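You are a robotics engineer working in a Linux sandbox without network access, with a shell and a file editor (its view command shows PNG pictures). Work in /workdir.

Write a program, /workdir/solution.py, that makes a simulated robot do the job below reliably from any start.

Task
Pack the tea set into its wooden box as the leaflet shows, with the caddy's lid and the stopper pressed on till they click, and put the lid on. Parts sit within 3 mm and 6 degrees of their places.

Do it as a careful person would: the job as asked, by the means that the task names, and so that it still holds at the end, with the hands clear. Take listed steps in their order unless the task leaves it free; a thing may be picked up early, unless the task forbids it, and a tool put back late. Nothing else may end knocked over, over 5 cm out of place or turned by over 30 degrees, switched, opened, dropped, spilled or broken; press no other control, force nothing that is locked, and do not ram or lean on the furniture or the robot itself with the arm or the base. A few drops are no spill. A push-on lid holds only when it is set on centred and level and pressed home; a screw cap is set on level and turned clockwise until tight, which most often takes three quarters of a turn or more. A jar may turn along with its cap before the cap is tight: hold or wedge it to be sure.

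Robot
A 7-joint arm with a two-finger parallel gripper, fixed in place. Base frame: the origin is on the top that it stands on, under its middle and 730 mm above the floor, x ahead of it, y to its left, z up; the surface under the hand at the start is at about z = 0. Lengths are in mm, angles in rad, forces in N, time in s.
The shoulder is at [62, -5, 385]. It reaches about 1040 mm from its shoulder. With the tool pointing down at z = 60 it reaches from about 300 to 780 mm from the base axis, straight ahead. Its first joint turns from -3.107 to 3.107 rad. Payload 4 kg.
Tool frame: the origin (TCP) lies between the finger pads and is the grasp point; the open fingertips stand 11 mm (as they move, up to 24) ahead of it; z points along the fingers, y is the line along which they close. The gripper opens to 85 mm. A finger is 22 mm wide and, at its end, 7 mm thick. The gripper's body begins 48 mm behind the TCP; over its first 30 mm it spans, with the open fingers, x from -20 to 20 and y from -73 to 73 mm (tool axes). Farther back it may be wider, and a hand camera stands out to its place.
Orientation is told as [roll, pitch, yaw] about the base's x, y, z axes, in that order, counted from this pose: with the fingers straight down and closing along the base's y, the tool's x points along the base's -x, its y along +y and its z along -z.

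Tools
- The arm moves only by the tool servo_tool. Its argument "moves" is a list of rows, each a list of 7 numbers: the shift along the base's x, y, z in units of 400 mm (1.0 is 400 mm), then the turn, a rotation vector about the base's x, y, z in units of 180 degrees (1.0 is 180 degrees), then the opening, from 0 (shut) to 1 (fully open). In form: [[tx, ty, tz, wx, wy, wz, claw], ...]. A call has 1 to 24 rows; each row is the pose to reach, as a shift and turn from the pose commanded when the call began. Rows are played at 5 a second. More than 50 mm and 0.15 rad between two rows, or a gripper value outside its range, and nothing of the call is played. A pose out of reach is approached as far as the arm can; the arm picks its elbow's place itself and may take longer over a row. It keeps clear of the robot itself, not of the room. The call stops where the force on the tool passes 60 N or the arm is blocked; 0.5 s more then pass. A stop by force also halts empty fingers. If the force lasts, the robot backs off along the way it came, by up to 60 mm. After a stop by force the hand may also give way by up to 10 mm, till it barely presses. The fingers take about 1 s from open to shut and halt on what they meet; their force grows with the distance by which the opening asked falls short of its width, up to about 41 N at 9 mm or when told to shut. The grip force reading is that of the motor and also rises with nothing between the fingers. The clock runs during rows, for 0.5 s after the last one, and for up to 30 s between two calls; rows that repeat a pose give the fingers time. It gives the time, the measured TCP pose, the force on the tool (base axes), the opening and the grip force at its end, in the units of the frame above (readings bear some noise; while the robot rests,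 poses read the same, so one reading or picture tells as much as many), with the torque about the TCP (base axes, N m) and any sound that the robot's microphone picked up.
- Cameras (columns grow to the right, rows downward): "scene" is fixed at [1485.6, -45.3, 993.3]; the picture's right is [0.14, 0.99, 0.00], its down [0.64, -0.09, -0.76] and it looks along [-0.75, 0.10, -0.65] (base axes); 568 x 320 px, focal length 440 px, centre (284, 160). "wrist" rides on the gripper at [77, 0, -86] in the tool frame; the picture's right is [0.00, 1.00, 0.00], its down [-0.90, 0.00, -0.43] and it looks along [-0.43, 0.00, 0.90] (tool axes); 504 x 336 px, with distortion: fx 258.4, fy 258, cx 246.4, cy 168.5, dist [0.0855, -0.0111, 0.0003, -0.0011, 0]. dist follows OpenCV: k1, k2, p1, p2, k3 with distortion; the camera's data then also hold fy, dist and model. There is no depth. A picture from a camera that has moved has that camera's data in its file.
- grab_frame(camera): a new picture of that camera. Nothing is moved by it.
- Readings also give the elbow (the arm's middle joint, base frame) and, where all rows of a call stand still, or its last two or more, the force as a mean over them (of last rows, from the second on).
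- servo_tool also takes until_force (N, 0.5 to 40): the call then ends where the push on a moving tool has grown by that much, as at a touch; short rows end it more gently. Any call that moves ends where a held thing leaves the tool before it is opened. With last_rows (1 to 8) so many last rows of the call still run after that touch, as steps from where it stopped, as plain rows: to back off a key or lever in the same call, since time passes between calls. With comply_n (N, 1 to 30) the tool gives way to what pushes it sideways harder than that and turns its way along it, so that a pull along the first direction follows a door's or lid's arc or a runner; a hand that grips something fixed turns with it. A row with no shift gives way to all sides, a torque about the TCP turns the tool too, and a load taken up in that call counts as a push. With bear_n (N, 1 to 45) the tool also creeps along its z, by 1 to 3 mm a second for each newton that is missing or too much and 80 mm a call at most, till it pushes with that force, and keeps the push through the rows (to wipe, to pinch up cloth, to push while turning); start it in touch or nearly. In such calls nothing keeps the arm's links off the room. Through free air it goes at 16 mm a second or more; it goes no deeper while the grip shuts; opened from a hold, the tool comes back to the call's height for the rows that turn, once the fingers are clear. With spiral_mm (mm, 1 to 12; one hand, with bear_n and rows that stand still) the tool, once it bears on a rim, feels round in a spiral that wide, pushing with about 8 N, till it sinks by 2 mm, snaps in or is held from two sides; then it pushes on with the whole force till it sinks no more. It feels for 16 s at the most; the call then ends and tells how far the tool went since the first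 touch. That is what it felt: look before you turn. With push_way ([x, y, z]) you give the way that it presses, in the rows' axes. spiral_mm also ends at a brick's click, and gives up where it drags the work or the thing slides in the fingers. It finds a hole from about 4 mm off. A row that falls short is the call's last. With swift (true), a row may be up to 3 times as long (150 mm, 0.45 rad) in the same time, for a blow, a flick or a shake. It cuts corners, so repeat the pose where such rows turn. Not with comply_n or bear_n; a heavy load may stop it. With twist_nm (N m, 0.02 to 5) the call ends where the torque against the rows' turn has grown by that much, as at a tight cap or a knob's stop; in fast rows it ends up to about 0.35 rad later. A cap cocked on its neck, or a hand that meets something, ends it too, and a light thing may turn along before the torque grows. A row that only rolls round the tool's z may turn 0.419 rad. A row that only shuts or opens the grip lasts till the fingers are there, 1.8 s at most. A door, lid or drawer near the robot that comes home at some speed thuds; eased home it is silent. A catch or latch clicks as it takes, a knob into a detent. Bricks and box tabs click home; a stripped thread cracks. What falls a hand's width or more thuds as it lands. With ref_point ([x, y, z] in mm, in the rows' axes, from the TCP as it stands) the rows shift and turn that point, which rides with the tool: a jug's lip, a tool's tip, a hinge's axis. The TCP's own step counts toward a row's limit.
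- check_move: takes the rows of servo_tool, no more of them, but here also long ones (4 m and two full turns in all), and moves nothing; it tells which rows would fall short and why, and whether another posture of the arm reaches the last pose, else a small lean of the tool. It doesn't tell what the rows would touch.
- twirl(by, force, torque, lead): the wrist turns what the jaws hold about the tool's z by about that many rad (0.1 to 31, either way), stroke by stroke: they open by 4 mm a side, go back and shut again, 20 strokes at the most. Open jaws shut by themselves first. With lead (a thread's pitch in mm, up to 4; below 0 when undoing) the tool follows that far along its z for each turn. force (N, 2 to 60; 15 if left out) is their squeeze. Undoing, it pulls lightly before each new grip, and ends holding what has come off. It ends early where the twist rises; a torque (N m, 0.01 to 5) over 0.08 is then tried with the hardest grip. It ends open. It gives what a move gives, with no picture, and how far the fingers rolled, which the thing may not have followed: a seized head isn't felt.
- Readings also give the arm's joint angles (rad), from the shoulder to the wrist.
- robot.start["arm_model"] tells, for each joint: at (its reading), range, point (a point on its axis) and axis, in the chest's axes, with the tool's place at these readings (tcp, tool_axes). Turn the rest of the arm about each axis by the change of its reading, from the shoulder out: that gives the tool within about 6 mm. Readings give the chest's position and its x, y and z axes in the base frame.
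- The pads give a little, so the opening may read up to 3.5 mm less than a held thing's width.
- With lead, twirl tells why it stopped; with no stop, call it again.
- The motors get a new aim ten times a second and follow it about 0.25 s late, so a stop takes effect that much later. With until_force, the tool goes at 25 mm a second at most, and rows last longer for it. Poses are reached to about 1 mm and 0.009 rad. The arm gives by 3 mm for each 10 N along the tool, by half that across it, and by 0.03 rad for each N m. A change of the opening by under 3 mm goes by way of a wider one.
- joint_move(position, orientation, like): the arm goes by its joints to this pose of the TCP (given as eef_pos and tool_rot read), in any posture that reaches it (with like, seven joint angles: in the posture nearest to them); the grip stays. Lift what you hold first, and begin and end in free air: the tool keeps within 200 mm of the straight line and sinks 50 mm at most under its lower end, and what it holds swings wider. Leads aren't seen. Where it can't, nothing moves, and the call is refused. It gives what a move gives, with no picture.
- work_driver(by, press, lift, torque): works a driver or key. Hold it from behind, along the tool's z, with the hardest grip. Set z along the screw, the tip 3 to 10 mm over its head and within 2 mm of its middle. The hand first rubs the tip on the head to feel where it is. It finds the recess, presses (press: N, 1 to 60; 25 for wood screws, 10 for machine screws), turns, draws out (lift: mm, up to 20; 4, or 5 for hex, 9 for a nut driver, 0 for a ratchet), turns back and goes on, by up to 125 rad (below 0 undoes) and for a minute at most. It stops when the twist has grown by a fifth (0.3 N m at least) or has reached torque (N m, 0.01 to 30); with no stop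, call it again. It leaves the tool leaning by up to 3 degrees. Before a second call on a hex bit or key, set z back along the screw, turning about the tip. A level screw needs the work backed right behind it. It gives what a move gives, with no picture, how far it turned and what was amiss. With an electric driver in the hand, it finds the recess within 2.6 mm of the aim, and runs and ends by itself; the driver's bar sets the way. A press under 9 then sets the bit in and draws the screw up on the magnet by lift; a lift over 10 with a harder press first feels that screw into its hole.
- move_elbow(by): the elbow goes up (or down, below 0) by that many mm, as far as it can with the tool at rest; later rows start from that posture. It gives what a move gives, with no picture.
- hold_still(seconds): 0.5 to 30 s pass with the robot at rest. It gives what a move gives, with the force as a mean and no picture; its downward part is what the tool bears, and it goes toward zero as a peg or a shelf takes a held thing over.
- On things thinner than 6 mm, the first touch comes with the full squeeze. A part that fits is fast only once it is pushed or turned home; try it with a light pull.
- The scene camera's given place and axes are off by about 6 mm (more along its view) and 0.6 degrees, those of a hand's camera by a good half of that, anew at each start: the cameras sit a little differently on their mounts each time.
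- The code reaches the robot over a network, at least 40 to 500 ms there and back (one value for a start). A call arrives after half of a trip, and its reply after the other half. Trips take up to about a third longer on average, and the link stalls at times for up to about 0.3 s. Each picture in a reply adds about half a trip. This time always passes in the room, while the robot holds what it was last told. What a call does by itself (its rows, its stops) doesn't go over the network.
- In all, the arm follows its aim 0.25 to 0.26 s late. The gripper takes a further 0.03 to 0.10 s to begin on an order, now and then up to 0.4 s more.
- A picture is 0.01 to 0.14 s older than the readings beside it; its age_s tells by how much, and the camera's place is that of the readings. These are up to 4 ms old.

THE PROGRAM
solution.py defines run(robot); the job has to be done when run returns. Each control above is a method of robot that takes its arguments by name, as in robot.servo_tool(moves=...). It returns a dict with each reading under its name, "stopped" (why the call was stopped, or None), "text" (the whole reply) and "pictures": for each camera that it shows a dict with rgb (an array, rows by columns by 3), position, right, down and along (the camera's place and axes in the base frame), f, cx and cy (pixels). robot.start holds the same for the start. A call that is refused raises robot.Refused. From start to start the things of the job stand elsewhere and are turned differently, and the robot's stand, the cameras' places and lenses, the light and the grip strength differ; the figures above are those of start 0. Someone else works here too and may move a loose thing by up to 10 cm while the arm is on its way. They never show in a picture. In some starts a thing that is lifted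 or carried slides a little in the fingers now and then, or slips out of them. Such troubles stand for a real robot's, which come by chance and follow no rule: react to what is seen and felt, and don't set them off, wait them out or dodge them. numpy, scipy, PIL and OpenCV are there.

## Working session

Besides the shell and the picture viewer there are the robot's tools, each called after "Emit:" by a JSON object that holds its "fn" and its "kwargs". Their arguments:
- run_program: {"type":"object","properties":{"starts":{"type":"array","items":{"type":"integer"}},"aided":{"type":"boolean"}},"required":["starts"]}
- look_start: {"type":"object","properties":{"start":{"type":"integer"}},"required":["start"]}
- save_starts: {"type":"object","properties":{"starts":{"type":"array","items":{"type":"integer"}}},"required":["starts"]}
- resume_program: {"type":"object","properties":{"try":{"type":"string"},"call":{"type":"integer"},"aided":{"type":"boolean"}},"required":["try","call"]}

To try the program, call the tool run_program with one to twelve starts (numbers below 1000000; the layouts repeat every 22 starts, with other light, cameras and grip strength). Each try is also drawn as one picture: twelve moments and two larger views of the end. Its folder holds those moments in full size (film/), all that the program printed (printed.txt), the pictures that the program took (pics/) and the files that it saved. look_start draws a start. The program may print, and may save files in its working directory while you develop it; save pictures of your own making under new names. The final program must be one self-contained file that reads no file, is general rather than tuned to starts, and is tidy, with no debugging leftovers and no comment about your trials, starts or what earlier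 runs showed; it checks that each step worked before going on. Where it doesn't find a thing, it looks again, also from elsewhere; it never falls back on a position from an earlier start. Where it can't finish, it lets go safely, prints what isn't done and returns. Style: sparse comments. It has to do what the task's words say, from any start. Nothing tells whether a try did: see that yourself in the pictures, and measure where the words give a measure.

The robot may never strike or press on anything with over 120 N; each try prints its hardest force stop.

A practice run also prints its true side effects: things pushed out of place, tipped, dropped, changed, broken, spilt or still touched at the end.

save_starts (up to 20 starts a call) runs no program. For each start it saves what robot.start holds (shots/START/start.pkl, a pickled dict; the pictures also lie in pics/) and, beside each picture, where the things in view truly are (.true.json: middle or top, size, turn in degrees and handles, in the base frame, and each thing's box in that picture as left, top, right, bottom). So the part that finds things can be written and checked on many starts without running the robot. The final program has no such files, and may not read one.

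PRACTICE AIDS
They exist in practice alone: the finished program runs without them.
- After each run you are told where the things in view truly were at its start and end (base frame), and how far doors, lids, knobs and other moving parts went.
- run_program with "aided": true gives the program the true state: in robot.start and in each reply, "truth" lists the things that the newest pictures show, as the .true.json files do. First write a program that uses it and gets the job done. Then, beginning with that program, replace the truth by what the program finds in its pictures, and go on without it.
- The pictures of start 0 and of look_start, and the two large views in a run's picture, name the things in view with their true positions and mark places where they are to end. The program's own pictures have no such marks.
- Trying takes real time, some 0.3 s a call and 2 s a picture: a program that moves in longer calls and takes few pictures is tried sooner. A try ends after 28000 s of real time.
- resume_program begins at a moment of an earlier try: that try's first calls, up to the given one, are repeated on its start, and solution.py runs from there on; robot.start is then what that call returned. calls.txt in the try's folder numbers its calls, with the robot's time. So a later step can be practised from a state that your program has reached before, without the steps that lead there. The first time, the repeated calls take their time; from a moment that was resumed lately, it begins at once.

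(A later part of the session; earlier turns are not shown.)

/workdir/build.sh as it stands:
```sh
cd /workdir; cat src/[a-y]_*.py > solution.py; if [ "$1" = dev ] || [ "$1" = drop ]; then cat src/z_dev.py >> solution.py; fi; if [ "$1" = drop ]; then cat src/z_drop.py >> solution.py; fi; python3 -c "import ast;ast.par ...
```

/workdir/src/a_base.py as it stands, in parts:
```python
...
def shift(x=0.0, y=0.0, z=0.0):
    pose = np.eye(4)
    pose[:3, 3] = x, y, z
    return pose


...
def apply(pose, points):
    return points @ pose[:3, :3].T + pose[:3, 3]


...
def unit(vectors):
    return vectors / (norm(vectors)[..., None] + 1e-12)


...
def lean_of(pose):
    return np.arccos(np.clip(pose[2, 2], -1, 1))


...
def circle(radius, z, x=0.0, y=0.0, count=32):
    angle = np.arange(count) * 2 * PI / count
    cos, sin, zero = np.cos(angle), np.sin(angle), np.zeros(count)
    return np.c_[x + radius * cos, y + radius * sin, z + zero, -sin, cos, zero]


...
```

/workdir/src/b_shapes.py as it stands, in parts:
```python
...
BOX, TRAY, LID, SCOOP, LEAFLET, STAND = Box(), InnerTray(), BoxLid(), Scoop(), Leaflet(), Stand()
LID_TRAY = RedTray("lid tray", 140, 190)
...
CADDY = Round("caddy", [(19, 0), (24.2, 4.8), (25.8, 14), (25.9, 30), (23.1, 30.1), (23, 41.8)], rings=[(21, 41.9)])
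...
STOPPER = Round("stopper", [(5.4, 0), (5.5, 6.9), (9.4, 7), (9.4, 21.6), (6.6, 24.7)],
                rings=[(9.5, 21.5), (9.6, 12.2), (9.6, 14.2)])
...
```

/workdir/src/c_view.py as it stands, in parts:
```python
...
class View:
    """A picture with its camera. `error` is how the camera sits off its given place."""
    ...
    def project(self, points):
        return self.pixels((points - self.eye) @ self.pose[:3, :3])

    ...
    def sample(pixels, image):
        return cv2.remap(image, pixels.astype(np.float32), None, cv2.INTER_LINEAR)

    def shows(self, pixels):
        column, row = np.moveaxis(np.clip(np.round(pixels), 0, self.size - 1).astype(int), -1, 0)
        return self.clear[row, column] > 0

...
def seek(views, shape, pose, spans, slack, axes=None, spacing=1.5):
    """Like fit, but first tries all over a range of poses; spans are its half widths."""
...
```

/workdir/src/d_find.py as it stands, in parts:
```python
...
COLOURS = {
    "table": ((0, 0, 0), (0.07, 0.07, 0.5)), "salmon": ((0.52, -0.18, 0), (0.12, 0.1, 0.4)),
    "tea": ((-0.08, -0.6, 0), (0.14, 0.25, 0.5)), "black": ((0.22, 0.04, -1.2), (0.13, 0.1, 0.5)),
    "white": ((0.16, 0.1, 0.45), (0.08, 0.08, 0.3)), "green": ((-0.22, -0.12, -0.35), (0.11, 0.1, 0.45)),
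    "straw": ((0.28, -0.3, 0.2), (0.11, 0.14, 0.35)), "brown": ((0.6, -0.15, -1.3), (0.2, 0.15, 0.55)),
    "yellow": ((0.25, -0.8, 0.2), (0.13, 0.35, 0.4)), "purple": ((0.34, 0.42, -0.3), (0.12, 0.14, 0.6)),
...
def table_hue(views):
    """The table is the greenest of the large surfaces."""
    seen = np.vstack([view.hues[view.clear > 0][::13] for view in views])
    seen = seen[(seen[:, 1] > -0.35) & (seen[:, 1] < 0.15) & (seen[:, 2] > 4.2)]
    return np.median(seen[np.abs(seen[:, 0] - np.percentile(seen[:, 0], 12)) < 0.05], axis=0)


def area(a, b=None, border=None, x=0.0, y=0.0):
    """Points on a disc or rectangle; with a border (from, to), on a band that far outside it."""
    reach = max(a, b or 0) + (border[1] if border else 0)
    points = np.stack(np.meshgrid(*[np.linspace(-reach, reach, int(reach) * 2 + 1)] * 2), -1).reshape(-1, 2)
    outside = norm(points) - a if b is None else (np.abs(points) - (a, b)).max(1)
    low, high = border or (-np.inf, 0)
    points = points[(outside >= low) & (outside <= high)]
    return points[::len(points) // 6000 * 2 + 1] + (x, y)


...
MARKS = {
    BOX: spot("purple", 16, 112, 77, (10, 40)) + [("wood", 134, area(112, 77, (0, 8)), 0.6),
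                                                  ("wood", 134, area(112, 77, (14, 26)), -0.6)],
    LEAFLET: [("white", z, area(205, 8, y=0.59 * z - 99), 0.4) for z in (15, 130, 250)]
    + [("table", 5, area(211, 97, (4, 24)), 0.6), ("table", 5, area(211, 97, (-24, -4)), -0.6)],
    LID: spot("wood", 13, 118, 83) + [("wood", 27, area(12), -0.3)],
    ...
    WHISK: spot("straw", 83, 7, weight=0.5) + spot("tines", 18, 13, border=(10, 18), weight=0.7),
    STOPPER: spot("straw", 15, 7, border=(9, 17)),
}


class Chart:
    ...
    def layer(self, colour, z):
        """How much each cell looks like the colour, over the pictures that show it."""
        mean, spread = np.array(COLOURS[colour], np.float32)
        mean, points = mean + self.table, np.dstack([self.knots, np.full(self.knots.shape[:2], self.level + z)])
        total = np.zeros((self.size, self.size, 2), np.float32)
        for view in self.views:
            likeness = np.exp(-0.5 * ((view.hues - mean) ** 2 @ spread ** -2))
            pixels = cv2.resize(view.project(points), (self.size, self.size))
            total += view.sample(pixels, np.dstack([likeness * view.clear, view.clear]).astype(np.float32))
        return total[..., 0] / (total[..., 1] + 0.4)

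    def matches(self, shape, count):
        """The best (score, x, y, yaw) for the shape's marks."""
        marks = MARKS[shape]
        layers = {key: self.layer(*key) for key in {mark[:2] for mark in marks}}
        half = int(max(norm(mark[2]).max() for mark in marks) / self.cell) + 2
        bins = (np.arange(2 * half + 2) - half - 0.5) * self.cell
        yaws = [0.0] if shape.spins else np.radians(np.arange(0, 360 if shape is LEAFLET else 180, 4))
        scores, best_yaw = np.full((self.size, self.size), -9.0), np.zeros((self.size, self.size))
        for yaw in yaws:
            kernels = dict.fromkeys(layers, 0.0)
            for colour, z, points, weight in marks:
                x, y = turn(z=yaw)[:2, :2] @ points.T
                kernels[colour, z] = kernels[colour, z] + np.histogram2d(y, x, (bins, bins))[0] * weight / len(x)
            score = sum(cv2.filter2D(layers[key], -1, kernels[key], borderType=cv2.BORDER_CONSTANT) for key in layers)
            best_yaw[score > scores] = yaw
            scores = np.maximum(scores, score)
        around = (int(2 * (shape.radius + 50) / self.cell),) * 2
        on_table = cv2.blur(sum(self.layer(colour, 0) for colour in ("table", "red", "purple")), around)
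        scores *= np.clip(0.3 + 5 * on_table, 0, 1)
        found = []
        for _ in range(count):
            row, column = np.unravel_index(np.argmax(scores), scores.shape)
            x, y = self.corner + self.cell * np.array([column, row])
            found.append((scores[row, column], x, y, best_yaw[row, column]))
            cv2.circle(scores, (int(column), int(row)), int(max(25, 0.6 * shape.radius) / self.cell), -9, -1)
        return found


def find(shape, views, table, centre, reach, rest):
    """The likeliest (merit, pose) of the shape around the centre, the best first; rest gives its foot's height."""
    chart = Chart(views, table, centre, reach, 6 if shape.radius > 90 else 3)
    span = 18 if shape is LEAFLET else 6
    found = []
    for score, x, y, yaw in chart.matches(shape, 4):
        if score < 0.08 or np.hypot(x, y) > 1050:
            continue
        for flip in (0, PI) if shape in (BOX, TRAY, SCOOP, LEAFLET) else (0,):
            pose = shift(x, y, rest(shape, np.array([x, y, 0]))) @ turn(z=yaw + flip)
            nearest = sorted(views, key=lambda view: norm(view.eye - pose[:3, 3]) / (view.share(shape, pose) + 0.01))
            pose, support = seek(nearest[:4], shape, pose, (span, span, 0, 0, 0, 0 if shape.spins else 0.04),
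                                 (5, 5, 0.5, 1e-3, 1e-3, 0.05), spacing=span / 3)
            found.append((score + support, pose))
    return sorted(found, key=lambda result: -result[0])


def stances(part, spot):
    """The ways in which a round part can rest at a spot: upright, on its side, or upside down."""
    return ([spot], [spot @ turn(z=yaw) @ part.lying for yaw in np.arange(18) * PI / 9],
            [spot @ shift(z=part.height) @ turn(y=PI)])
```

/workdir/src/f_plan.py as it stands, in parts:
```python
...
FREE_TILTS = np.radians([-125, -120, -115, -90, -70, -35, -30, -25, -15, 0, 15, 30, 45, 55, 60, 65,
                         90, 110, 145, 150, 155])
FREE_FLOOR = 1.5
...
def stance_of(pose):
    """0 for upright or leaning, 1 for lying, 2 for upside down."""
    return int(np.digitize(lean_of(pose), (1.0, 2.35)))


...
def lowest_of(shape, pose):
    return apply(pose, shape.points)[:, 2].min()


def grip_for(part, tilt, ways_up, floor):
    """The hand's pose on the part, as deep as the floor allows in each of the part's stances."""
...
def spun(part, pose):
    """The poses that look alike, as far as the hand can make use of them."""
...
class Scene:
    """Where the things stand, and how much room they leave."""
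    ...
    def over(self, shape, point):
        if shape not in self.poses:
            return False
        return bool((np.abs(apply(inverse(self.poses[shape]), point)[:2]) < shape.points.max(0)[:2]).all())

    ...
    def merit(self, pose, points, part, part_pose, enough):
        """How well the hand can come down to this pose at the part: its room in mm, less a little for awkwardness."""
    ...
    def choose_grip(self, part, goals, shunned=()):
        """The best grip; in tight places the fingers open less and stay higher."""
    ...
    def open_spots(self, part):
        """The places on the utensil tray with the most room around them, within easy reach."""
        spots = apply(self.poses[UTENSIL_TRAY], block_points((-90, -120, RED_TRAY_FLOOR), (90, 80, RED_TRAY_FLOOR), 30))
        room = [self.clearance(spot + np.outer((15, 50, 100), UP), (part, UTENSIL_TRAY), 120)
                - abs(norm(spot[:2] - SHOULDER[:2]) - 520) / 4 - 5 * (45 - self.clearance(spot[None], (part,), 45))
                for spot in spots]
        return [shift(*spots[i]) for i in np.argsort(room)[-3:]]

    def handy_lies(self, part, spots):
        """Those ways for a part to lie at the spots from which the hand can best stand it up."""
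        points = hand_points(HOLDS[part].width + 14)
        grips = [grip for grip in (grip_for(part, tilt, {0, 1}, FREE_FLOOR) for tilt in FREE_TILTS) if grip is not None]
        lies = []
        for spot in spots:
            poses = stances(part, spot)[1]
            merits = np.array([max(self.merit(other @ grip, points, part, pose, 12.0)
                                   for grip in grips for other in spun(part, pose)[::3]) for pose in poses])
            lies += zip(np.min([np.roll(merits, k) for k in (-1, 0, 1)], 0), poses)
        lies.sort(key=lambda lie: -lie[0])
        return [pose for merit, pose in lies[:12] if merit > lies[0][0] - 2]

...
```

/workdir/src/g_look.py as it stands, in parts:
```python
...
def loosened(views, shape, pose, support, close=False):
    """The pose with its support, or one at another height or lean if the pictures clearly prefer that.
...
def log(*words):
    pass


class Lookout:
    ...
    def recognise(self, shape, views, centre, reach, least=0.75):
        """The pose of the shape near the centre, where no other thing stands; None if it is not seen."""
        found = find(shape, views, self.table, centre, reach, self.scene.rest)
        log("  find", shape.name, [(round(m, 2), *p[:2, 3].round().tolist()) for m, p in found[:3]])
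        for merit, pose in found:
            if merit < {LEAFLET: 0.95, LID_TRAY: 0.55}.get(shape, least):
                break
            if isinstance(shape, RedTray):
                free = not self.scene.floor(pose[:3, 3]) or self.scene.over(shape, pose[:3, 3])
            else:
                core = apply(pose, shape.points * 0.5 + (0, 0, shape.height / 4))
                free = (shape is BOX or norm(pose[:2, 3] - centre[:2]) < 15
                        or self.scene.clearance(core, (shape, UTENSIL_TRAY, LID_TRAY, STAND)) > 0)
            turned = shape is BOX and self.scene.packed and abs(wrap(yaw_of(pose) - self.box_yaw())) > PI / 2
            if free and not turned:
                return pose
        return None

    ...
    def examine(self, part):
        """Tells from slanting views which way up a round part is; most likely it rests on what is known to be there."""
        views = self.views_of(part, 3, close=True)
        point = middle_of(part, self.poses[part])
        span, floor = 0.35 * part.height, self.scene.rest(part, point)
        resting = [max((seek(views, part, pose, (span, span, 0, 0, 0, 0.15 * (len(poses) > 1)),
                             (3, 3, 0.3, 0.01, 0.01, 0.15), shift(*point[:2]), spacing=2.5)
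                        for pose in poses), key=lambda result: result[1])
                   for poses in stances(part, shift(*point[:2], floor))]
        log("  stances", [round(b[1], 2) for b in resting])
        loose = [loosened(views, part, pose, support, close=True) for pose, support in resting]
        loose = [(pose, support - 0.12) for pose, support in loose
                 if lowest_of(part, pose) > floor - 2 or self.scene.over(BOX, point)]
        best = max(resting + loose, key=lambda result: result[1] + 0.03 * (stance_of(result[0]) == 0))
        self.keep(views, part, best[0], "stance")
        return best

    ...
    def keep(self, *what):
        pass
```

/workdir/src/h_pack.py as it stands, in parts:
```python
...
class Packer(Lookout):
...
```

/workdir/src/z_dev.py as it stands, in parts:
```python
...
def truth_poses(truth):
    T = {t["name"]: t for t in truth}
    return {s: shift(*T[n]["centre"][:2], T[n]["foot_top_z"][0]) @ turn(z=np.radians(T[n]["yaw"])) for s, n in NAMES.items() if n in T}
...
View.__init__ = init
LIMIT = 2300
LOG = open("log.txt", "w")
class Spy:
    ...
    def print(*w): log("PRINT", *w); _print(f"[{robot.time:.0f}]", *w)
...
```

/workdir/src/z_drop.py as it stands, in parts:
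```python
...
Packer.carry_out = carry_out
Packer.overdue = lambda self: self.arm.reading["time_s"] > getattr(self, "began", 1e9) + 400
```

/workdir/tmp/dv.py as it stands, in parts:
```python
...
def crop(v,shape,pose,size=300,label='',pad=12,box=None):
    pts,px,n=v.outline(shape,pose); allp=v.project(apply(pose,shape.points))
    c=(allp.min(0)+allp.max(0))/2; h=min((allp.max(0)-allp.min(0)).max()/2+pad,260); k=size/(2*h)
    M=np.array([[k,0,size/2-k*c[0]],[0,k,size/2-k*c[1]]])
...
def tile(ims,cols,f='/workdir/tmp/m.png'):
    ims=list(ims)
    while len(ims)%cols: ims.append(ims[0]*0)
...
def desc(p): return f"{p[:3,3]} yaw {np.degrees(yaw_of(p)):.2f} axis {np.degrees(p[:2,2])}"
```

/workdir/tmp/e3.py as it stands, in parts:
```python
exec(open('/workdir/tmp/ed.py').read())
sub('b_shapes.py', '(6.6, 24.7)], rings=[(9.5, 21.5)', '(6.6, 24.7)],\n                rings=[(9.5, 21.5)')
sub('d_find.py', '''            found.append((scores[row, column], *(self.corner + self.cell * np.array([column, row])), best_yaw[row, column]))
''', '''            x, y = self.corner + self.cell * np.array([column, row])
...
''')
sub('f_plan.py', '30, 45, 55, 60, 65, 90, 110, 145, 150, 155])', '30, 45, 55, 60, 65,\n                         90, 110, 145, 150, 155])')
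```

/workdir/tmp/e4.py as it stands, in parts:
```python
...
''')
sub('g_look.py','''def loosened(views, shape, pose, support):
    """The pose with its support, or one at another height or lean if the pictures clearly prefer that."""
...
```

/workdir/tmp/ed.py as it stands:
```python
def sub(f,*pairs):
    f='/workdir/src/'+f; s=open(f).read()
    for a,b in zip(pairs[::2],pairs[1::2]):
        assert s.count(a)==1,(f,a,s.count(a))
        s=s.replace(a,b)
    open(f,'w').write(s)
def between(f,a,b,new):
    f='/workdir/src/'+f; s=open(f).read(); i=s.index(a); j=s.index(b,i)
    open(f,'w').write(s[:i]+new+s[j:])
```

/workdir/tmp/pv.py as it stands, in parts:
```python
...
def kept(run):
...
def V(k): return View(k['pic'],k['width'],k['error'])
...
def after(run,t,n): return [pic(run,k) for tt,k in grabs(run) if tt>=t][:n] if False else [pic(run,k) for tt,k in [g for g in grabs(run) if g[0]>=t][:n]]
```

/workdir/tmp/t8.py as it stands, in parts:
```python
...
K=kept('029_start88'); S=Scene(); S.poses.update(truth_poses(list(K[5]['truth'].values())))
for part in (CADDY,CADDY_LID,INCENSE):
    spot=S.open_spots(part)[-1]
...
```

```bash
cd /workdir; export OMP_NUM_THREADS=1; cp -r src old/src_030; cat > tmp/e1.py <<'E'
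exec(open('/workdir/tmp/ed.py').read())
sub('f_plan.py','''        grips = [grip for grip in (grip_for(part, tilt, {0, 1}, FREE_FLOOR) for tilt in FREE_TILTS) if grip is not None]
        lies = []
''','''        grips = [grip for grip in (grip_for(part, tilt, {0, 1}, FREE_FLOOR) for tilt in FREE_TILTS) if grip is not None]
        grips = [grip for grip in grips if any(self.merit(pose @ grip, points, part, spot, 8.0) > 1
                                               for spot in spots for pose in spun(part, spot))] or grips
        lies = []
''')
sub('g_look.py','''        loose = [loosened(views, part, pose, support, close=True) for pose, support in resting]
''','''        unsure = max(support for _, support in resting) < 0.78
        loose = [loosened(views, part, pose, support, close=True) for pose, support in resting if unsure]
''',
'''        found = find(shape, views, self.table, centre, reach, self.scene.rest)
''','''        found = find(shape, MARKS[shape], views, self.table, centre, reach, self.scene.rest)
        if shape is self.fallen is CADDY:
            found += find(shape, TOPPLED_CADDY, views, self.table, centre, reach, self.scene.rest)
''',
'''            if merit < {LEAFLET: 0.95, LID_TRAY: 0.55}.get(shape, least):
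                break
''','''            if merit < {LEAFLET: 0.95, LID_TRAY: 0.55}.get(shape, least):
                continue
''')
sub('d_find.py','''    STOPPER: spot("straw", 15, 7, border=(9, 17)),
}
''','''    STOPPER: spot("straw", 15, 7, border=(9, 17)),
}
TOPPLED_CADDY = spot("black", 28, 20, border=(14, 22))
''','''    def matches(self, shape, count):
        """The best (score, x, y, yaw) for the shape's marks."""
        marks = MARKS[shape]
''','''    def matches(self, shape, marks, count):
        """The best (score, x, y, yaw) for the shape's marks."""
''','def find(shape, views,','def find(shape, marks, views,','chart.matches(shape, 4)','chart.matches(shape, marks, 4)')
E
python3 tmp/e1.py; cat > tmp/t11.py <<'E'
exec(open('/workdir/tmp/pv.py').read())
import time
ims=[]
for run in ('030_start90','030_start96','030_start100','030_start106'):
    K=kept(run)
    drop=[float(l.split()[0][1:]) for l in open(f'runs/{run}/log.txt') if 'DROP caddy' in l][0]
    ks=[k for k in K if k['tag']=='track' and k['shape'] is CADDY and k['time']>drop][:2]
    t=ks[0]['truth']['black lacquer caddy']; print(run,len(ks),t['centre'],t['tilt'],t['yaw'],desc(ks[0]['pose']))
    views=[V(k) for k in ks]
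    L=Packer.__new__(Packer); L.scene=Scene(); L.poses=L.scene.poses
    L.poses.update(truth_poses(list(ks[0]['truth'].values()))); L.poses[CADDY]=ks[0]['pose']; L.fallen=CADDY
    sv=[View(p,85,ks[0]['error']) for p in after(run,0,15)]
    L.table=table_hue(sv); log=print
    p=L.recognise(CADDY,views,np.r_[ks[0]['pose'][:2,3]+(40,30),4],156,0.45); print('near',p is not None and desc(p))
    del L.poses[CADDY]
    sv=[View(p,85,ks[0]['error']) for p in after(run,ks[0]['time']+3,20)]
    p=L.recognise(CADDY,sv,np.array([350,0,2.]),950); print('survey',p is not None and desc(p))
    if p is not None:
        L.poses[CADDY]=p; L.views_of=lambda *a,**k: views
        pose,s=L.examine(CADDY); print(desc(pose),np.degrees(lean_of(pose)),s); ims+=[crop(v,CADDY,pose) for v in views]
        L.poses[CADDY]=pose
        g=L.scene.choose_grip(CADDY,L.scene.open_spots(CADDY)); print('1->0',g.merit)
        if g.merit<1:
            g=L.scene.choose_grip(CADDY,L.scene.handy_lies(CADDY,L.scene.open_spots(CADDY))); print('1->1',g.merit)
            L.poses[CADDY]=g.goal
            g=L.scene.choose_grip(CADDY,L.scene.open_spots(CADDY)); print('1->0',g.merit)
tile(ims,4)
E
python3 tmp/t11.py; sed -i 's/for part in (CADDY,CADDY_LID,INCENSE)/for part in (CADDY,CADDY_LID,INCENSE,STOPPER,NAPKIN,GOURD,TUBE,WHISK)/' tmp/t8.py; python3 tmp/t8.py
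```

```text
030_start90 2 [651.0, -75.0, 30.0] 89 -94.0 [649.87 -74.67   4.  ] yaw -0.00 axis [-0. -0.]
  find caddy [(np.float64(1.15), 650.0, -74.0), (np.float64(0.82), 548.0, -27.0), (np.float64(0.42), 535.0, -42.0)]
near [649.52 -74.25   4.03] yaw 0.00 axis [-0. -0.]
  find caddy [(np.float64(1.27), 651.0, -74.0), (np.float64(1.03), 538.0, -16.0), (np.float64(0.62), 74.0, 165.0)]
survey [650.77 -73.94   3.89] yaw 0.00 axis [-0. -0.]
  stances [0.56, 0.6, 0.53]
  loosened caddy [649.68 -74.16   4.02] 0.5563561320304871 [649.59 -74.29   7.91] 0.9525962605312229 0.5046793222427368
  loosened caddy [628.   -73.86  30.02] 0.5957585573196411 [627.85 -73.9   30.01] 91.49785590000634 0.6459606885910034
  loosened caddy [648.97 -74.19  45.81] 0.5327344536781311 [647.99 -74.17  45.78] 177.45711770174174 0.5926010012626648
[628.   -73.86  30.02] yaw 0.14 axis [57.29  0.14] 90.30877149000851 0.5957585573196411
1->0 -50.0
1->1 9.593277327001983
1->0 9.666011478090542
030_start96 2 [631.0, 69.0, 29.0] 89 94.0 [631.65  68.64   4.  ] yaw 0.00 axis [0. 0.]
  find caddy [(np.float64(1.09), 630.0, 70.0), (np.float64(0.88), 557.0, 20.0), (np.float64(0.32), 530.0, 16.0)]
near [630.35  70.45   4.  ] yaw 0.00 axis [ 0. -0.]
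  find caddy [(np.float64(0.44), 602.0, 67.0), (np.float64(1.23), 632.0, 69.0), (np.float64(0.93), 548.0, 19.0)]
survey [631.66  68.84   3.91] yaw -0.00 axis [0. 0.]
  stances [0.52, 0.59, 0.54]
  loosened caddy [631.3   69.17   3.99] 0.5183249711990356 [631.06  68.1    4.15] 2.0745095903921356 0.544559121131897
  loosened caddy [610.01  69.14  29.88] 0.589086651802063 [608.38  69.05  30.27] 95.53769455046036 0.6747835874557495
  loosened caddy [630.54  69.38  45.81] 0.5393010377883911 [630.97  70.38  45.51] 175.38669630610207 0.592648983001709
[610.01  69.14  29.88] yaw 0.49 axis [57.29  0.49] 89.95927982376311 0.589086651802063
1->0 -50.0
1->1 9.618766972863476
1->0 9.67752077989169
030_start100 2 [636.0, -21.0, 30.0] 89 -92.0 [635.22 -21.19   4.  ] yaw -0.00 axis [ 0. -0.]
  find caddy [(np.float64(1.12), 635.0, -21.0), (np.float64(0.63), 514.0, 65.0), (np.float64(0.39), 618.0, -26.0)]
near [635.2  -21.27   4.  ] yaw -0.00 axis [ 0. -0.]
  find caddy [(np.float64(1.29), 635.0, -22.0), (np.float64(1.0), 495.0, 76.0), (np.float64(0.48), -193.0, -351.0)]
survey [635.4  -21.73   3.85] yaw -0.00 axis [-0. -0.]
  stances [0.52, 0.54, 0.53]
  loosened caddy [635.25 -21.2    3.99] 0.51865154504776 [634.3  -19.65   6.47] 4.543107470099284 0.5085253715515137
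  loosened caddy [613.69 -22.49  30.04] 0.5373228192329407 [613.66 -22.59  30.61] 91.82724592495083 0.5646675229072571
  loosened caddy [634.53 -21.05  45.81] 0.5267232656478882 [632.05 -21.94  42.96] 174.88602738112203 0.53183354139328
[635.25 -21.2    3.99] yaw -0.00 axis [ 0.05 -0.  ] 0.04608578348305059 0.51865154504776
1->0 9.79028635667921
030_start106 2 [604.0, 75.0, 30.0] 89 -61.0 [604.01  75.69   4.  ] yaw 0.00 axis [0. 0.]
  find caddy [(np.float64(1.08), 604.0, 76.0), (np.float64(0.47), 616.0, 57.0), (np.float64(0.4), 626.0, 83.0)]
near [603.89  76.11   3.94] yaw 0.00 axis [-0.  0.]
  find caddy [(np.float64(1.13), 604.0, 76.0), (np.float64(0.87), 385.0, 371.0), (np.float64(0.66), 78.0, 166.0)]
survey [604.21  76.37   3.8 ] yaw 0.00 axis [-0. -0.]
  stances [0.5, 0.6, 0.46]
  loosened caddy [603.94  76.09   3.98] 0.4981009364128113 [605.91  76.31   4.93] 2.5626072987531536 0.4733339250087738
  loosened caddy [623.31  86.38  29.98] 0.6033282279968262 [623.63  86.77  28.75] 93.11576526786759 0.6685040593147278
  loosened caddy [605.1   76.18  45.8 ] 0.46111494302749634 [604.08  75.72  44.56] 175.40625689936186 0.5571662783622742
[623.31  86.38  29.98] yaw -152.04 axis [-50.61 -26.87] 90.30387722144462 0.6033282279968262
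1->0 9.771357166129143
caddy drop 9.562710970971017 (np.float64(54.99999999999999), np.float64(32.99999999999999))
  2->1 9.513950907636682
  1->0 9.59753332420684
caddy lid drop 6.229035925254249 (np.float64(30.000000000000043), np.float64(59.30560196421559))
  2->1 5.898258966447493
  1->0 7.263300307616423
incense case drop 9.546515451071661 (np.float64(54.99999999999999), np.float64(32.99999999999999))
  2->1 5.203484944642259
  1->0 9.412903103380575
stopper drop 7.777025340628999 (np.float64(54.99999999999999), np.float64(32.99999999999999))
  2->1 6.2112503855297305
  1->0 9.411970238193271
napkin tube drop 9.764970172206633 (np.float64(65.0), np.float64(23.00000000000001))
  2->1 9.35043165606524
  1->0 9.486563594334438
gourd drop 9.672679054085243 (np.float64(65.0), np.float64(23.00000000000001))
  2->1 6.812670175392637
  1->0 9.528345897316127
whisk tube drop 9.606888469082163 (np.float64(65.0), np.float64(23.00000000000001))
  2->1 7.501410778628112
  1->0 9.56636101582161
whisk drop 9.596037384491945 (np.float64(65.0), np.float64(23.00000000000001))
  2->1 6.656051125106911
  1->0 9.54799491489236
```

```bash
cd /workdir; export OMP_NUM_THREADS=1; cat > tmp/e2.py <<'E'
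exec(open('/workdir/tmp/ed.py').read())
sub('d_find.py','''def area(a, b=None,''','''def likeness(hues, colour, table):
    mean, spread = np.array(COLOURS[colour], np.float32)
    return np.exp(-0.5 * ((hues - (mean + table)) ** 2 @ spread ** -2))


def area(a, b=None,''',
'''        mean, spread = np.array(COLOURS[colour], np.float32)
        mean, points = mean + self.table, np.dstack([self.knots, np.full(self.knots.shape[:2], self.level + z)])
''','''        points = np.dstack([self.knots, np.full(self.knots.shape[:2], self.level + z)])
''','''            likeness = np.exp(-0.5 * ((view.hues - mean) ** 2 @ spread ** -2))
''','''            alike = likeness(view.hues, colour, self.table)
''','np.dstack([likeness * view.clear,','np.dstack([alike * view.clear,',
'''def stances(part, spot):''','''def tea_shown(views, pose):
    """From 1 where the pictures show the caddy's green top as the pose has it, to -1 where they do not."""
    top = apply(pose, np.vstack([circle(radius, CADDY.height, count=12)[:, :3] for radius in (6, 12, 17)]))
    votes = []
    for view in views:
        pixels = view.project(top)
        red, blue, _ = view.sample(pixels[None], view.hues)[0].T
        facing = np.clip(3 * unit(view.eye - top[0]) @ pose[:3, 2], 0, 1)
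        votes.append(facing * np.mean(view.shows(pixels) * np.where((red < 0.05) & (blue < -0.3), 1, -1)))
    return np.clip(sum(votes), -1, 1)


def stances(part, spot):''')
between('g_look.py','''        resting = [max((seek(views''','''        self.keep(views, part, best[0], "stance")''','''
        def worth(result):
            pose, support = result
            return support + 0.03 * (stance_of(pose) == 0) + (0.15 * tea_shown(views, pose) if part is CADDY else 0)

        resting = [max((seek(views, part, pose, (span, span, 0, 0, 0, 0.15 * (len(poses) > 1)),
                             (3, 3, 0.3, 0.01, 0.01, 0.15), shift(*point[:2]), spacing=2.5)
                        for pose in poses), key=worth)
                   for poses in stances(part, shift(*point[:2], floor))]
        log("  stances", [round(b[1], 2) for b in resting], [round(worth(b), 2) for b in resting])
        unsure = max(support for _, support in resting) < 0.78
        loose = [loosened(views, part, pose, support, close=True) for pose, support in resting if unsure]
        loose = [(pose, support - 0.12) for pose, support in loose
                 if lowest_of(part, pose) > floor - 2 or self.scene.over(BOX, point)]
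        best = max(resting + loose, key=worth)
''')
E
python3 tmp/e2.py; cat > tmp/t12.py <<'E'
exec(open('/workdir/tmp/pv.py').read())
# hues on the caddy's top and its side, in many runs
for run in sorted(glob.glob('runs/029*'))+sorted(glob.glob('runs/030*')):
    K=kept(run[5:]); ks=[k for k in K if k['shape'] is CADDY and k['tag']=='locate'][:2]
    views=[V(k) for k in ks]; pose=ks[0]['pose']
    top = apply(pose, np.vstack([circle(radius, CADDY.height, count=12)[:, :3] for radius in (6, 12, 17)]))
    h=np.vstack([v.sample(v.project(top)[None],v.hues)[0] for v in views])
    side=apply(pose,circle(24,20)[:,:3]); 
    s=np.vstack([v.sample(v.project(side[((v.eye-pose[:3,3])[:2]@(side-pose[:3,3])[:,:2].T)>0])[None],v.hues)[0] for v in views])
    print(run,np.percentile(h,[10,90],axis=0).T.ravel(),'side',np.percentile(s,[10,90],axis=0).T.ravel(),tea_shown(views,pose))
E
python3 tmp/t12.py
```

```text
runs/029_start101 [-0.27 -0.25 -0.79 -0.75  4.81  4.97] side [-0.17 -0.02 -0.19 -0.06  3.92  5.2 ] 1.0
runs/029_start102 [-0.3  -0.28 -0.73 -0.68  4.71  5.04] side [-0.2  -0.07 -0.25 -0.04  3.84  5.13] 1.0
runs/029_start103 [-0.23 -0.22 -0.81 -0.76  4.99  5.11] side [-0.15 -0.02 -0.3  -0.09  3.94  5.12] 1.0
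runs/029_start105 [-0.26 -0.24 -0.82 -0.77  4.97  5.09] side [ 0.1   0.67 -0.18 -0.03  3.99  4.8 ] 1.0
runs/029_start88 [-0.29 -0.27 -0.79 -0.74  4.77  4.87] side [ 0.08  0.45 -0.14  0.    3.61  4.65] 1.0
runs/029_start89 [-0.24 -0.23 -0.81 -0.76  4.89  5.01] side [ 0.05  0.55 -0.12 -0.02  4.05  5.09] 1.0
runs/029_start91 [-0.23 -0.14 -0.94 -0.81  4.65  4.75] side [ 0.03  0.38 -0.13 -0.02  3.82  4.69] 1.0
runs/029_start92 [-0.2  -0.19 -0.82 -0.77  5.09  5.21] side [-0.13 -0.01 -0.21 -0.11  4.15  5.21] 1.0
runs/029_start94 [-0.36 -0.33 -0.81 -0.76  4.61  4.76] side [-0.01  0.46 -0.11 -0.02  3.65  4.36] 1.0
runs/029_start95 [-0.27 -0.23 -0.74 -0.66  4.92  5.29] side [-0.18 -0.1  -0.33 -0.09  4.    4.71] 1.0
runs/029_start97 [-0.26 -0.24 -0.78 -0.71  4.81  5.19] side [-0.17  0.5  -0.35 -0.11  3.91  4.5 ] 1.0
runs/029_start98 [-0.24 -0.22 -0.86 -0.81  4.68  4.87] side [ 0.07  0.36 -0.15 -0.05  3.81  4.62] 1.0
runs/030_start100 [-0.3  -0.28 -0.73 -0.68  4.91  5.09] side [-0.21 -0.05 -0.12 -0.02  3.99  5.05] 1.0
runs/030_start106 [-0.3  -0.28 -0.76 -0.72  4.69  4.79] side [ 0.01  0.46 -0.04  0.03  3.8   4.97] 1.0
runs/030_start90 [-0.22 -0.16 -0.93 -0.82  4.8   4.91] side [-0.12 -0.01 -0.25 -0.11  3.84  4.88] 1.0
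runs/030_start96 [-0.21 -0.2  -0.82 -0.78  4.89  4.99] side [ 0.05  0.57 -0.14 -0.03  3.91  4.71] 1.0
```

```bash
cd /workdir; export OMP_NUM_THREADS=1; sed -i 's/(red < 0.05) \& (blue < -0.3)/(red < 0.05) \& (blue < -0.4)/' src/d_find.py; python3 tmp/t11.py | grep -v "loosened\|find"
```

```text
030_start90 2 [651.0, -75.0, 30.0] 89 -94.0 [649.87 -74.67   4.  ] yaw -0.00 axis [-0. -0.]
near [649.52 -74.25   4.03] yaw 0.00 axis [-0. -0.]
survey [650.77 -73.94   3.89] yaw 0.00 axis [-0. -0.]
  stances [0.56, 0.57, 0.53] [np.float64(0.44), np.float64(0.57), np.float64(0.53)]
[669.63 -78.53  29.86] yaw 169.74 axis [-56.38  10.2 ] 89.98453845808362 0.5726688504219055
1->0 9.660479458481543
030_start96 2 [631.0, 69.0, 29.0] 89 94.0 [631.65  68.64   4.  ] yaw 0.00 axis [0. 0.]
near [630.35  70.45   4.  ] yaw 0.00 axis [ 0. -0.]
survey [631.66  68.84   3.91] yaw -0.00 axis [0. 0.]
  stances [0.52, 0.55, 0.54] [np.float64(0.4), np.float64(0.55), np.float64(0.54)]
[651.78  65.87  29.88] yaw 172.86 axis [-56.85   7.12] 89.98971072220503 0.5548089861869812
1->0 9.63357781405306
030_start100 2 [636.0, -21.0, 30.0] 89 -92.0 [635.22 -21.19   4.  ] yaw -0.00 axis [ 0. -0.]
near [635.2  -21.27   4.  ] yaw -0.00 axis [ 0. -0.]
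survey [635.4  -21.73   3.85] yaw -0.00 axis [-0. -0.]
  stances [0.52, 0.48, 0.53] [np.float64(0.4), np.float64(0.48), np.float64(0.53)]
[634.53 -21.05  45.81] yaw -0.00 axis [-0.01 -0.04] 179.96208492539654 0.5267232656478882
1->0 -50.0
1->1 9.489409650110426
1->0 9.750227890103966
030_start106 2 [604.0, 75.0, 30.0] 89 -61.0 [604.01  75.69   4.  ] yaw 0.00 axis [0. 0.]
near [603.89  76.11   3.94] yaw 0.00 axis [-0.  0.]
survey [604.21  76.37   3.8 ] yaw 0.00 axis [-0. -0.]
  stances [0.5, 0.57, 0.46] [np.float64(0.38), np.float64(0.59), np.float64(0.46)]
[588.6   64.66  29.88] yaw 33.62 axis [47.71 31.72] 90.00551365082195 0.5696041584014893
1->0 9.64975604171094
```

View /workdir/tmp/m.png

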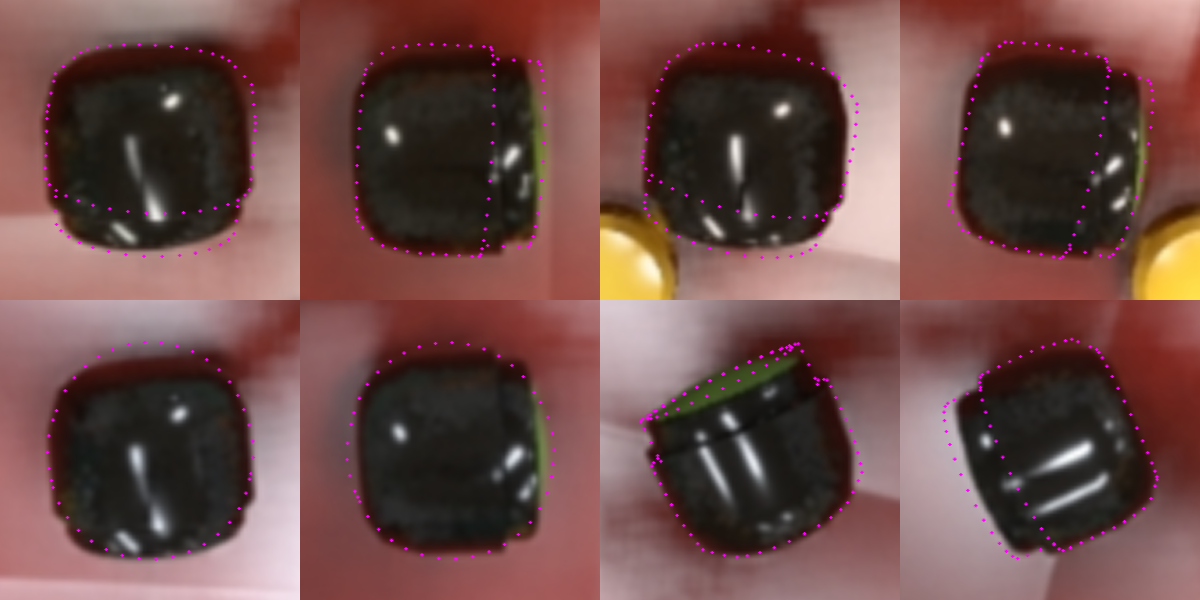

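```bash
cd /workdir; sed -i 's/began", 1e9) + 400/began", 1e9) + 550/' src/z_drop.py; sed -i 's/^LIMIT = 2300/LIMIT = 2300/' src/z_dev.py; sh build.sh drop; python3 -c "import ast;ast.parse(open('solution.py').read())"
```

```text
(no output)
```

Emit:
{"fn": "run_program", "kwargs": {"starts": [90,96,100,106], "aided": true}}

```text
start 90: the program ran to its end; ended at 1026 s after 594 calls; force stops 0; side effects: none; picture: runs/031_start90/film.png
truly, at the start (base frame, mm): wooden tea set box middle [350.0, 149.0, 67.0], turned 138.0 degrees; black lacquer caddy middle [475.0, 232.0, 21.0], turned -83.0 degrees; blue and white napkin tube middle [880.0, -22.0, 26.0], turned 62.0 degrees; pale inner tray middle [266.0, 505.0, 17.0], turned 132.0 degrees; green sweets gourd middle [530.0, 289.0, 32.0], turned 38.0 degrees; brown whisk tube middle [714.0, 93.0, 33.0], turned 44.0 degrees; travel tea bowl middle [663.0, -87.0, 35.0], turned 171.0 degrees; small bamboo whisk middle [658.0, 64.0, 47.0], turned -18.0 degrees; bamboo tea scoop middle [539.0, -91.0, 17.0], turned 135.0 degrees; wooden box lid middle [125.0, 380.0, 21.0], turned 132.0 degrees; yellow incense case middle [604.0, 13.0, 13.0], turned -48.0 degrees; black caddy lid middle [537.0, -16.0, 14.0], turned -53.0 degrees; straw stopper middle [450.0, -21.0, 17.0], turned -171.0 degrees; tea set leaflet middle [335.0, -212.0, 133.0], turned 142.0 degrees; red utensil tray middle [631.0, 2.0, 7.0], turned 135.0 degrees; orange staff t-shirt middle [692.0, -431.0, 10.0], its own corners (two of the hem, then the upper outer ends) [[612.0, -574.0, 9.0], [547.0, -508.0, 8.0], [582.0, -400.0, 10.0], [723.0, -541.0, 10.0]], the middle of its top edge [562.0, -560.0, 2.0], 28%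 lying open
truly, at the end (base frame, mm): wooden tea set box middle [350.0, 150.0, 67.0], turned 138.0 degrees; black lacquer caddy middle [659.0, -81.0, 30.0], turned -98.0 degrees; blue and white napkin tube middle [880.0, -22.0, 26.0], turned 62.0 degrees; pale inner tray middle [350.0, 151.0, 113.0], turned 138.0 degrees; green sweets gourd middle [530.0, 289.0, 32.0], turned 38.0 degrees; brown whisk tube middle [714.0, 93.0, 33.0], turned 44.0 degrees; small bamboo whisk middle [658.0, 64.0, 47.0], turned -18.0 degrees; bamboo tea scoop middle [539.0, -91.0, 17.0], turned 135.0 degrees; wooden box lid middle [125.0, 380.0, 21.0], turned 132.0 degrees; yellow incense case middle [376.0, 179.0, 113.0], turned -20.0 degrees; black caddy lid middle [537.0, -16.0, 14.0], turned -53.0 degrees; straw stopper middle [450.0, -21.0, 17.0], turned -171.0 degrees; red utensil tray middle [631.0, 2.0, 7.0], turned 135.0 degrees; red lid tray middle [191.0, 438.0, 7.0], turned 132.0 degrees; tea set leaflet middle [335.0, -212.0, 133.0], turned 142.0 degrees
truly, parts that move: red gift box inner wall turns from 90 (shut) to 0 (open) degrees: 0 at the start, 0 to 0 on the way, 0 at the end
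[239] Trying again: TEST drop.
[390] Trying again: the caddy is no longer where it was.
[437] Trying again: the hand has no room to take the caddy.
[691] Trying again: the hand has no room to take the caddy.
[789] Trying again: the hand has no room to take the caddy.
[789] FAILED the caddy could not be packed
[927] Trying again: a move was cut short (out of reach).
[1026] Not done: caddy, caddy lid.

start 96: the program ran to its end; ended at 1598 s after 1069 calls; force stops 0; side effects: none; picture: runs/031_start96/film.png
truly, at the start (base frame, mm): wooden tea set box middle [332.0, 181.0, 67.0], turned 133.0 degrees; black lacquer caddy middle [648.0, 185.0, 25.0], turned -7.0 degrees; blue and white napkin tube middle [762.0, 84.0, 30.0], turned 173.0 degrees; pale inner tray middle [241.0, 535.0, 17.0], turned 135.0 degrees; green sweets gourd middle [437.0, 339.0, 32.0], turned -130.0 degrees; brown whisk tube middle [632.0, -25.0, 33.0], turned 3.0 degrees; travel tea bowl middle [791.0, -91.0, 31.0], turned -17.0 degrees; small bamboo whisk middle [529.0, 329.0, 43.0], turned -17.0 degrees; bamboo tea scoop middle [504.0, -55.0, 17.0], turned 135.0 degrees; wooden box lid middle [109.0, 402.0, 21.0], turned 135.0 degrees; yellow incense case middle [582.0, 105.0, 13.0], turned 75.0 degrees; black caddy lid middle [547.0, 21.0, 14.0], turned 111.0 degrees; straw stopper middle [460.0, 422.0, 13.0], turned 155.0 degrees; red lid tray middle [171.0, 464.0, 7.0], turned 135.0 degrees
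truly, at the end (base frame, mm): wooden tea set box middle [332.0, 181.0, 67.0], turned 133.0 degrees; blue and white napkin tube middle [762.0, 84.0, 30.0], turned 173.0 degrees; pale inner tray middle [332.0, 181.0, 113.0], turned 133.0 degrees; green sweets gourd middle [437.0, 339.0, 32.0], turned -130.0 degrees; brown whisk tube middle [632.0, -25.0, 33.0], turned 3.0 degrees; small bamboo whisk middle [529.0, 329.0, 43.0], turned -17.0 degrees; bamboo tea scoop middle [504.0, -55.0, 17.0], turned 135.0 degrees; wooden box lid middle [109.0, 402.0, 21.0], turned 135.0 degrees; yellow incense case middle [361.0, 208.0, 113.0], turned -172.0 degrees; black caddy lid middle [567.0, 22.0, 14.0], turned -47.0 degrees; straw stopper middle [460.0, 422.0, 13.0], turned 155.0 degrees; red utensil tray middle [595.0, 37.0, 7.0], turned 135.0 degrees; red lid tray middle [171.0, 464.0, 7.0], turned 135.0 degrees
[254] Trying again: TEST drop.
[364] Trying again: the caddy is no longer where it was.
[430] Trying again: the caddy is no longer where it was.
[708] Trying again: a move was cut short (out of reach).
[710] While putting it back, a move was cut short (out of reach).
[712] While putting it back, a move was cut short (out of reach).
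[714] While putting it back, a move was cut short (out of reach).
[904] Trying again: the caddy lid does not go into its place.
[952] Trying again: the caddy lid slid in the fingers.
[1003] Trying again: the caddy lid slid in the fingers.
[1176] Trying again: the caddy lid does not go into its place.
[1234] Trying again: the caddy lid slid in the fingers.
[1247] FAILED the caddy lid could not be packed
[1361] Trying again: TEST drop.
[1598] Not done: caddy lid.

start 100: the program ran to its end; ended at 1419 s after 776 calls; force stops 0; side effects: none; picture: runs/031_start100/film.png
truly, at the start (base frame, mm): wooden tea set box middle [328.0, 203.0, 67.0], turned -128.0 degrees; black lacquer caddy middle [582.0, 272.0, 21.0], turned -179.0 degrees; blue and white napkin tube middle [495.0, 328.0, 26.0], turned 41.0 degrees; pale inner tray middle [208.0, 547.0, 17.0], turned 135.0 degrees; green sweets gourd middle [423.0, 381.0, 32.0], turned 167.0 degrees; brown whisk tube middle [716.0, 114.0, 33.0], turned 78.0 degrees; travel tea bowl middle [780.0, -62.0, 31.0], turned 133.0 degrees; small bamboo whisk middle [434.0, 102.0, 43.0], turned 59.0 degrees; bamboo tea scoop middle [504.0, -55.0, 17.0], turned 135.0 degrees; wooden box lid middle [75.0, 413.0, 21.0], turned 135.0 degrees; yellow incense case middle [593.0, 101.0, 13.0], turned -110.0 degrees; black caddy lid middle [493.0, 76.0, 14.0], turned 135.0 degrees; straw stopper middle [521.0, -16.0, 17.0], turned -66.0 degrees; red utensil tray middle [595.0, 37.0, 7.0], turned 135.0 degrees; tea set leaflet middle [334.0, -186.0, 133.0], turned 131.0 degrees
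truly, at the end (base frame, mm): wooden tea set box middle [328.0, 203.0, 67.0], turned -128.0 degrees; blue and white napkin tube middle [495.0, 328.0, 26.0], turned 41.0 degrees; pale inner tray middle [327.0, 203.0, 113.0], turned -128.0 degrees; green sweets gourd middle [423.0, 381.0, 32.0], turned 167.0 degrees; brown whisk tube middle [716.0, 114.0, 33.0], turned 78.0 degrees; small bamboo whisk middle [434.0, 102.0, 43.0], turned 59.0 degrees; bamboo tea scoop middle [504.0, -55.0, 17.0], turned 135.0 degrees; wooden box lid middle [75.0, 413.0, 21.0], turned 135.0 degrees; yellow incense case middle [297.0, 227.0, 113.0], turned -138.0 degrees; black caddy lid middle [638.0, -10.0, 14.0], turned -147.0 degrees; straw stopper middle [521.0, -16.0, 17.0], turned -66.0 degrees; red lid tray middle [137.0, 476.0, 7.0], turned 135.0 degrees; red utensil tray middle [595.0, 37.0, 7.0], turned 135.0 degrees
truly, parts that move: red gift box inner wall turns from 90 (shut) to 0 (open) degrees: 0 at the start, 0 to 0 on the way, 0 at the end
[280] Trying again: TEST drop.
[595] Trying again: TEST drop.
[814] Trying again: the caddy lid slid in the fingers.
[892] Trying again: the caddy lid slid in the fingers.
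[1119] Trying again: the caddy lid does not go into its place.
[1135] FAILED the caddy lid could not be packed
[1283] Trying again: a move was cut short (stopped in row 9: the arm was blocked; the commanded pose is now the measured one).
[1311] While putting it back, a move was cut short (out of reach).
[1419] Not done: caddy lid.

start 106: the program ran to its end; ended at 1431 s after 976 calls; force stops 0; side effects: none; picture: runs/031_start106/film.png
truly, at the start (base frame, mm): wooden tea set box middle [328.0, 172.0, 67.0], turned 137.0 degrees; black lacquer caddy middle [510.0, 42.0, 25.0], turned -14.0 degrees; blue and white napkin tube middle [679.0, 129.0, 30.0], turned 30.0 degrees; pale inner tray middle [223.0, 541.0, 17.0], turned 136.0 degrees; green sweets gourd middle [453.0, 255.0, 32.0], turned -134.0 degrees; brown whisk tube middle [727.0, -119.0, 29.0], turned 74.0 degrees; travel tea bowl middle [620.0, -30.0, 35.0], turned 135.0 degrees; small bamboo whisk middle [487.0, 321.0, 43.0], turned 31.0 degrees; bamboo tea scoop middle [504.0, -55.0, 17.0], turned 135.0 degrees; wooden box lid middle [93.0, 406.0, 21.0], turned 136.0 degrees; yellow incense case middle [548.0, 249.0, 9.0], turned 135.0 degrees; black caddy lid middle [384.0, 370.0, 10.0], turned 8.0 degrees; straw stopper middle [713.0, 185.0, 13.0], turned -55.0 degrees; red utensil tray middle [595.0, 37.0, 7.0], turned 135.0 degrees
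truly, at the end (base frame, mm): wooden tea set box middle [328.0, 172.0, 67.0], turned 137.0 degrees; blue and white napkin tube middle [679.0, 129.0, 30.0], turned 30.0 degrees; pale inner tray middle [328.0, 171.0, 113.0], turned 137.0 degrees; green sweets gourd middle [453.0, 255.0, 32.0], turned -134.0 degrees; brown whisk tube middle [727.0, -119.0, 29.0], turned 74.0 degrees; small bamboo whisk middle [487.0, 321.0, 43.0], turned 31.0 degrees; bamboo tea scoop middle [503.0, -56.0, 17.0], turned 133.0 degrees; wooden box lid middle [93.0, 406.0, 21.0], turned 136.0 degrees; yellow incense case middle [355.0, 200.0, 113.0], turned 68.0 degrees; black caddy lid middle [568.0, 31.0, 14.0], turned 45.0 degrees; straw stopper middle [713.0, 185.0, 13.0], turned -55.0 degrees; red utensil tray middle [595.0, 37.0, 7.0], turned 135.0 degrees; red lid tray middle [154.0, 469.0, 7.0], turned 136.0 degrees
[241] Trying again: TEST drop.
[450] Trying again: TEST drop.
[751] Trying again: the caddy lid does not go into its place.
[808] Trying again: the caddy lid slid in the fingers.
[868] Trying again: the caddy lid slid in the fingers.
[1038] Trying again: the caddy lid does not go into its place.
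[1049] FAILED the caddy lid could not be packed
[1171] Trying again: TEST drop.
[1430] Not done: caddy lid.
```

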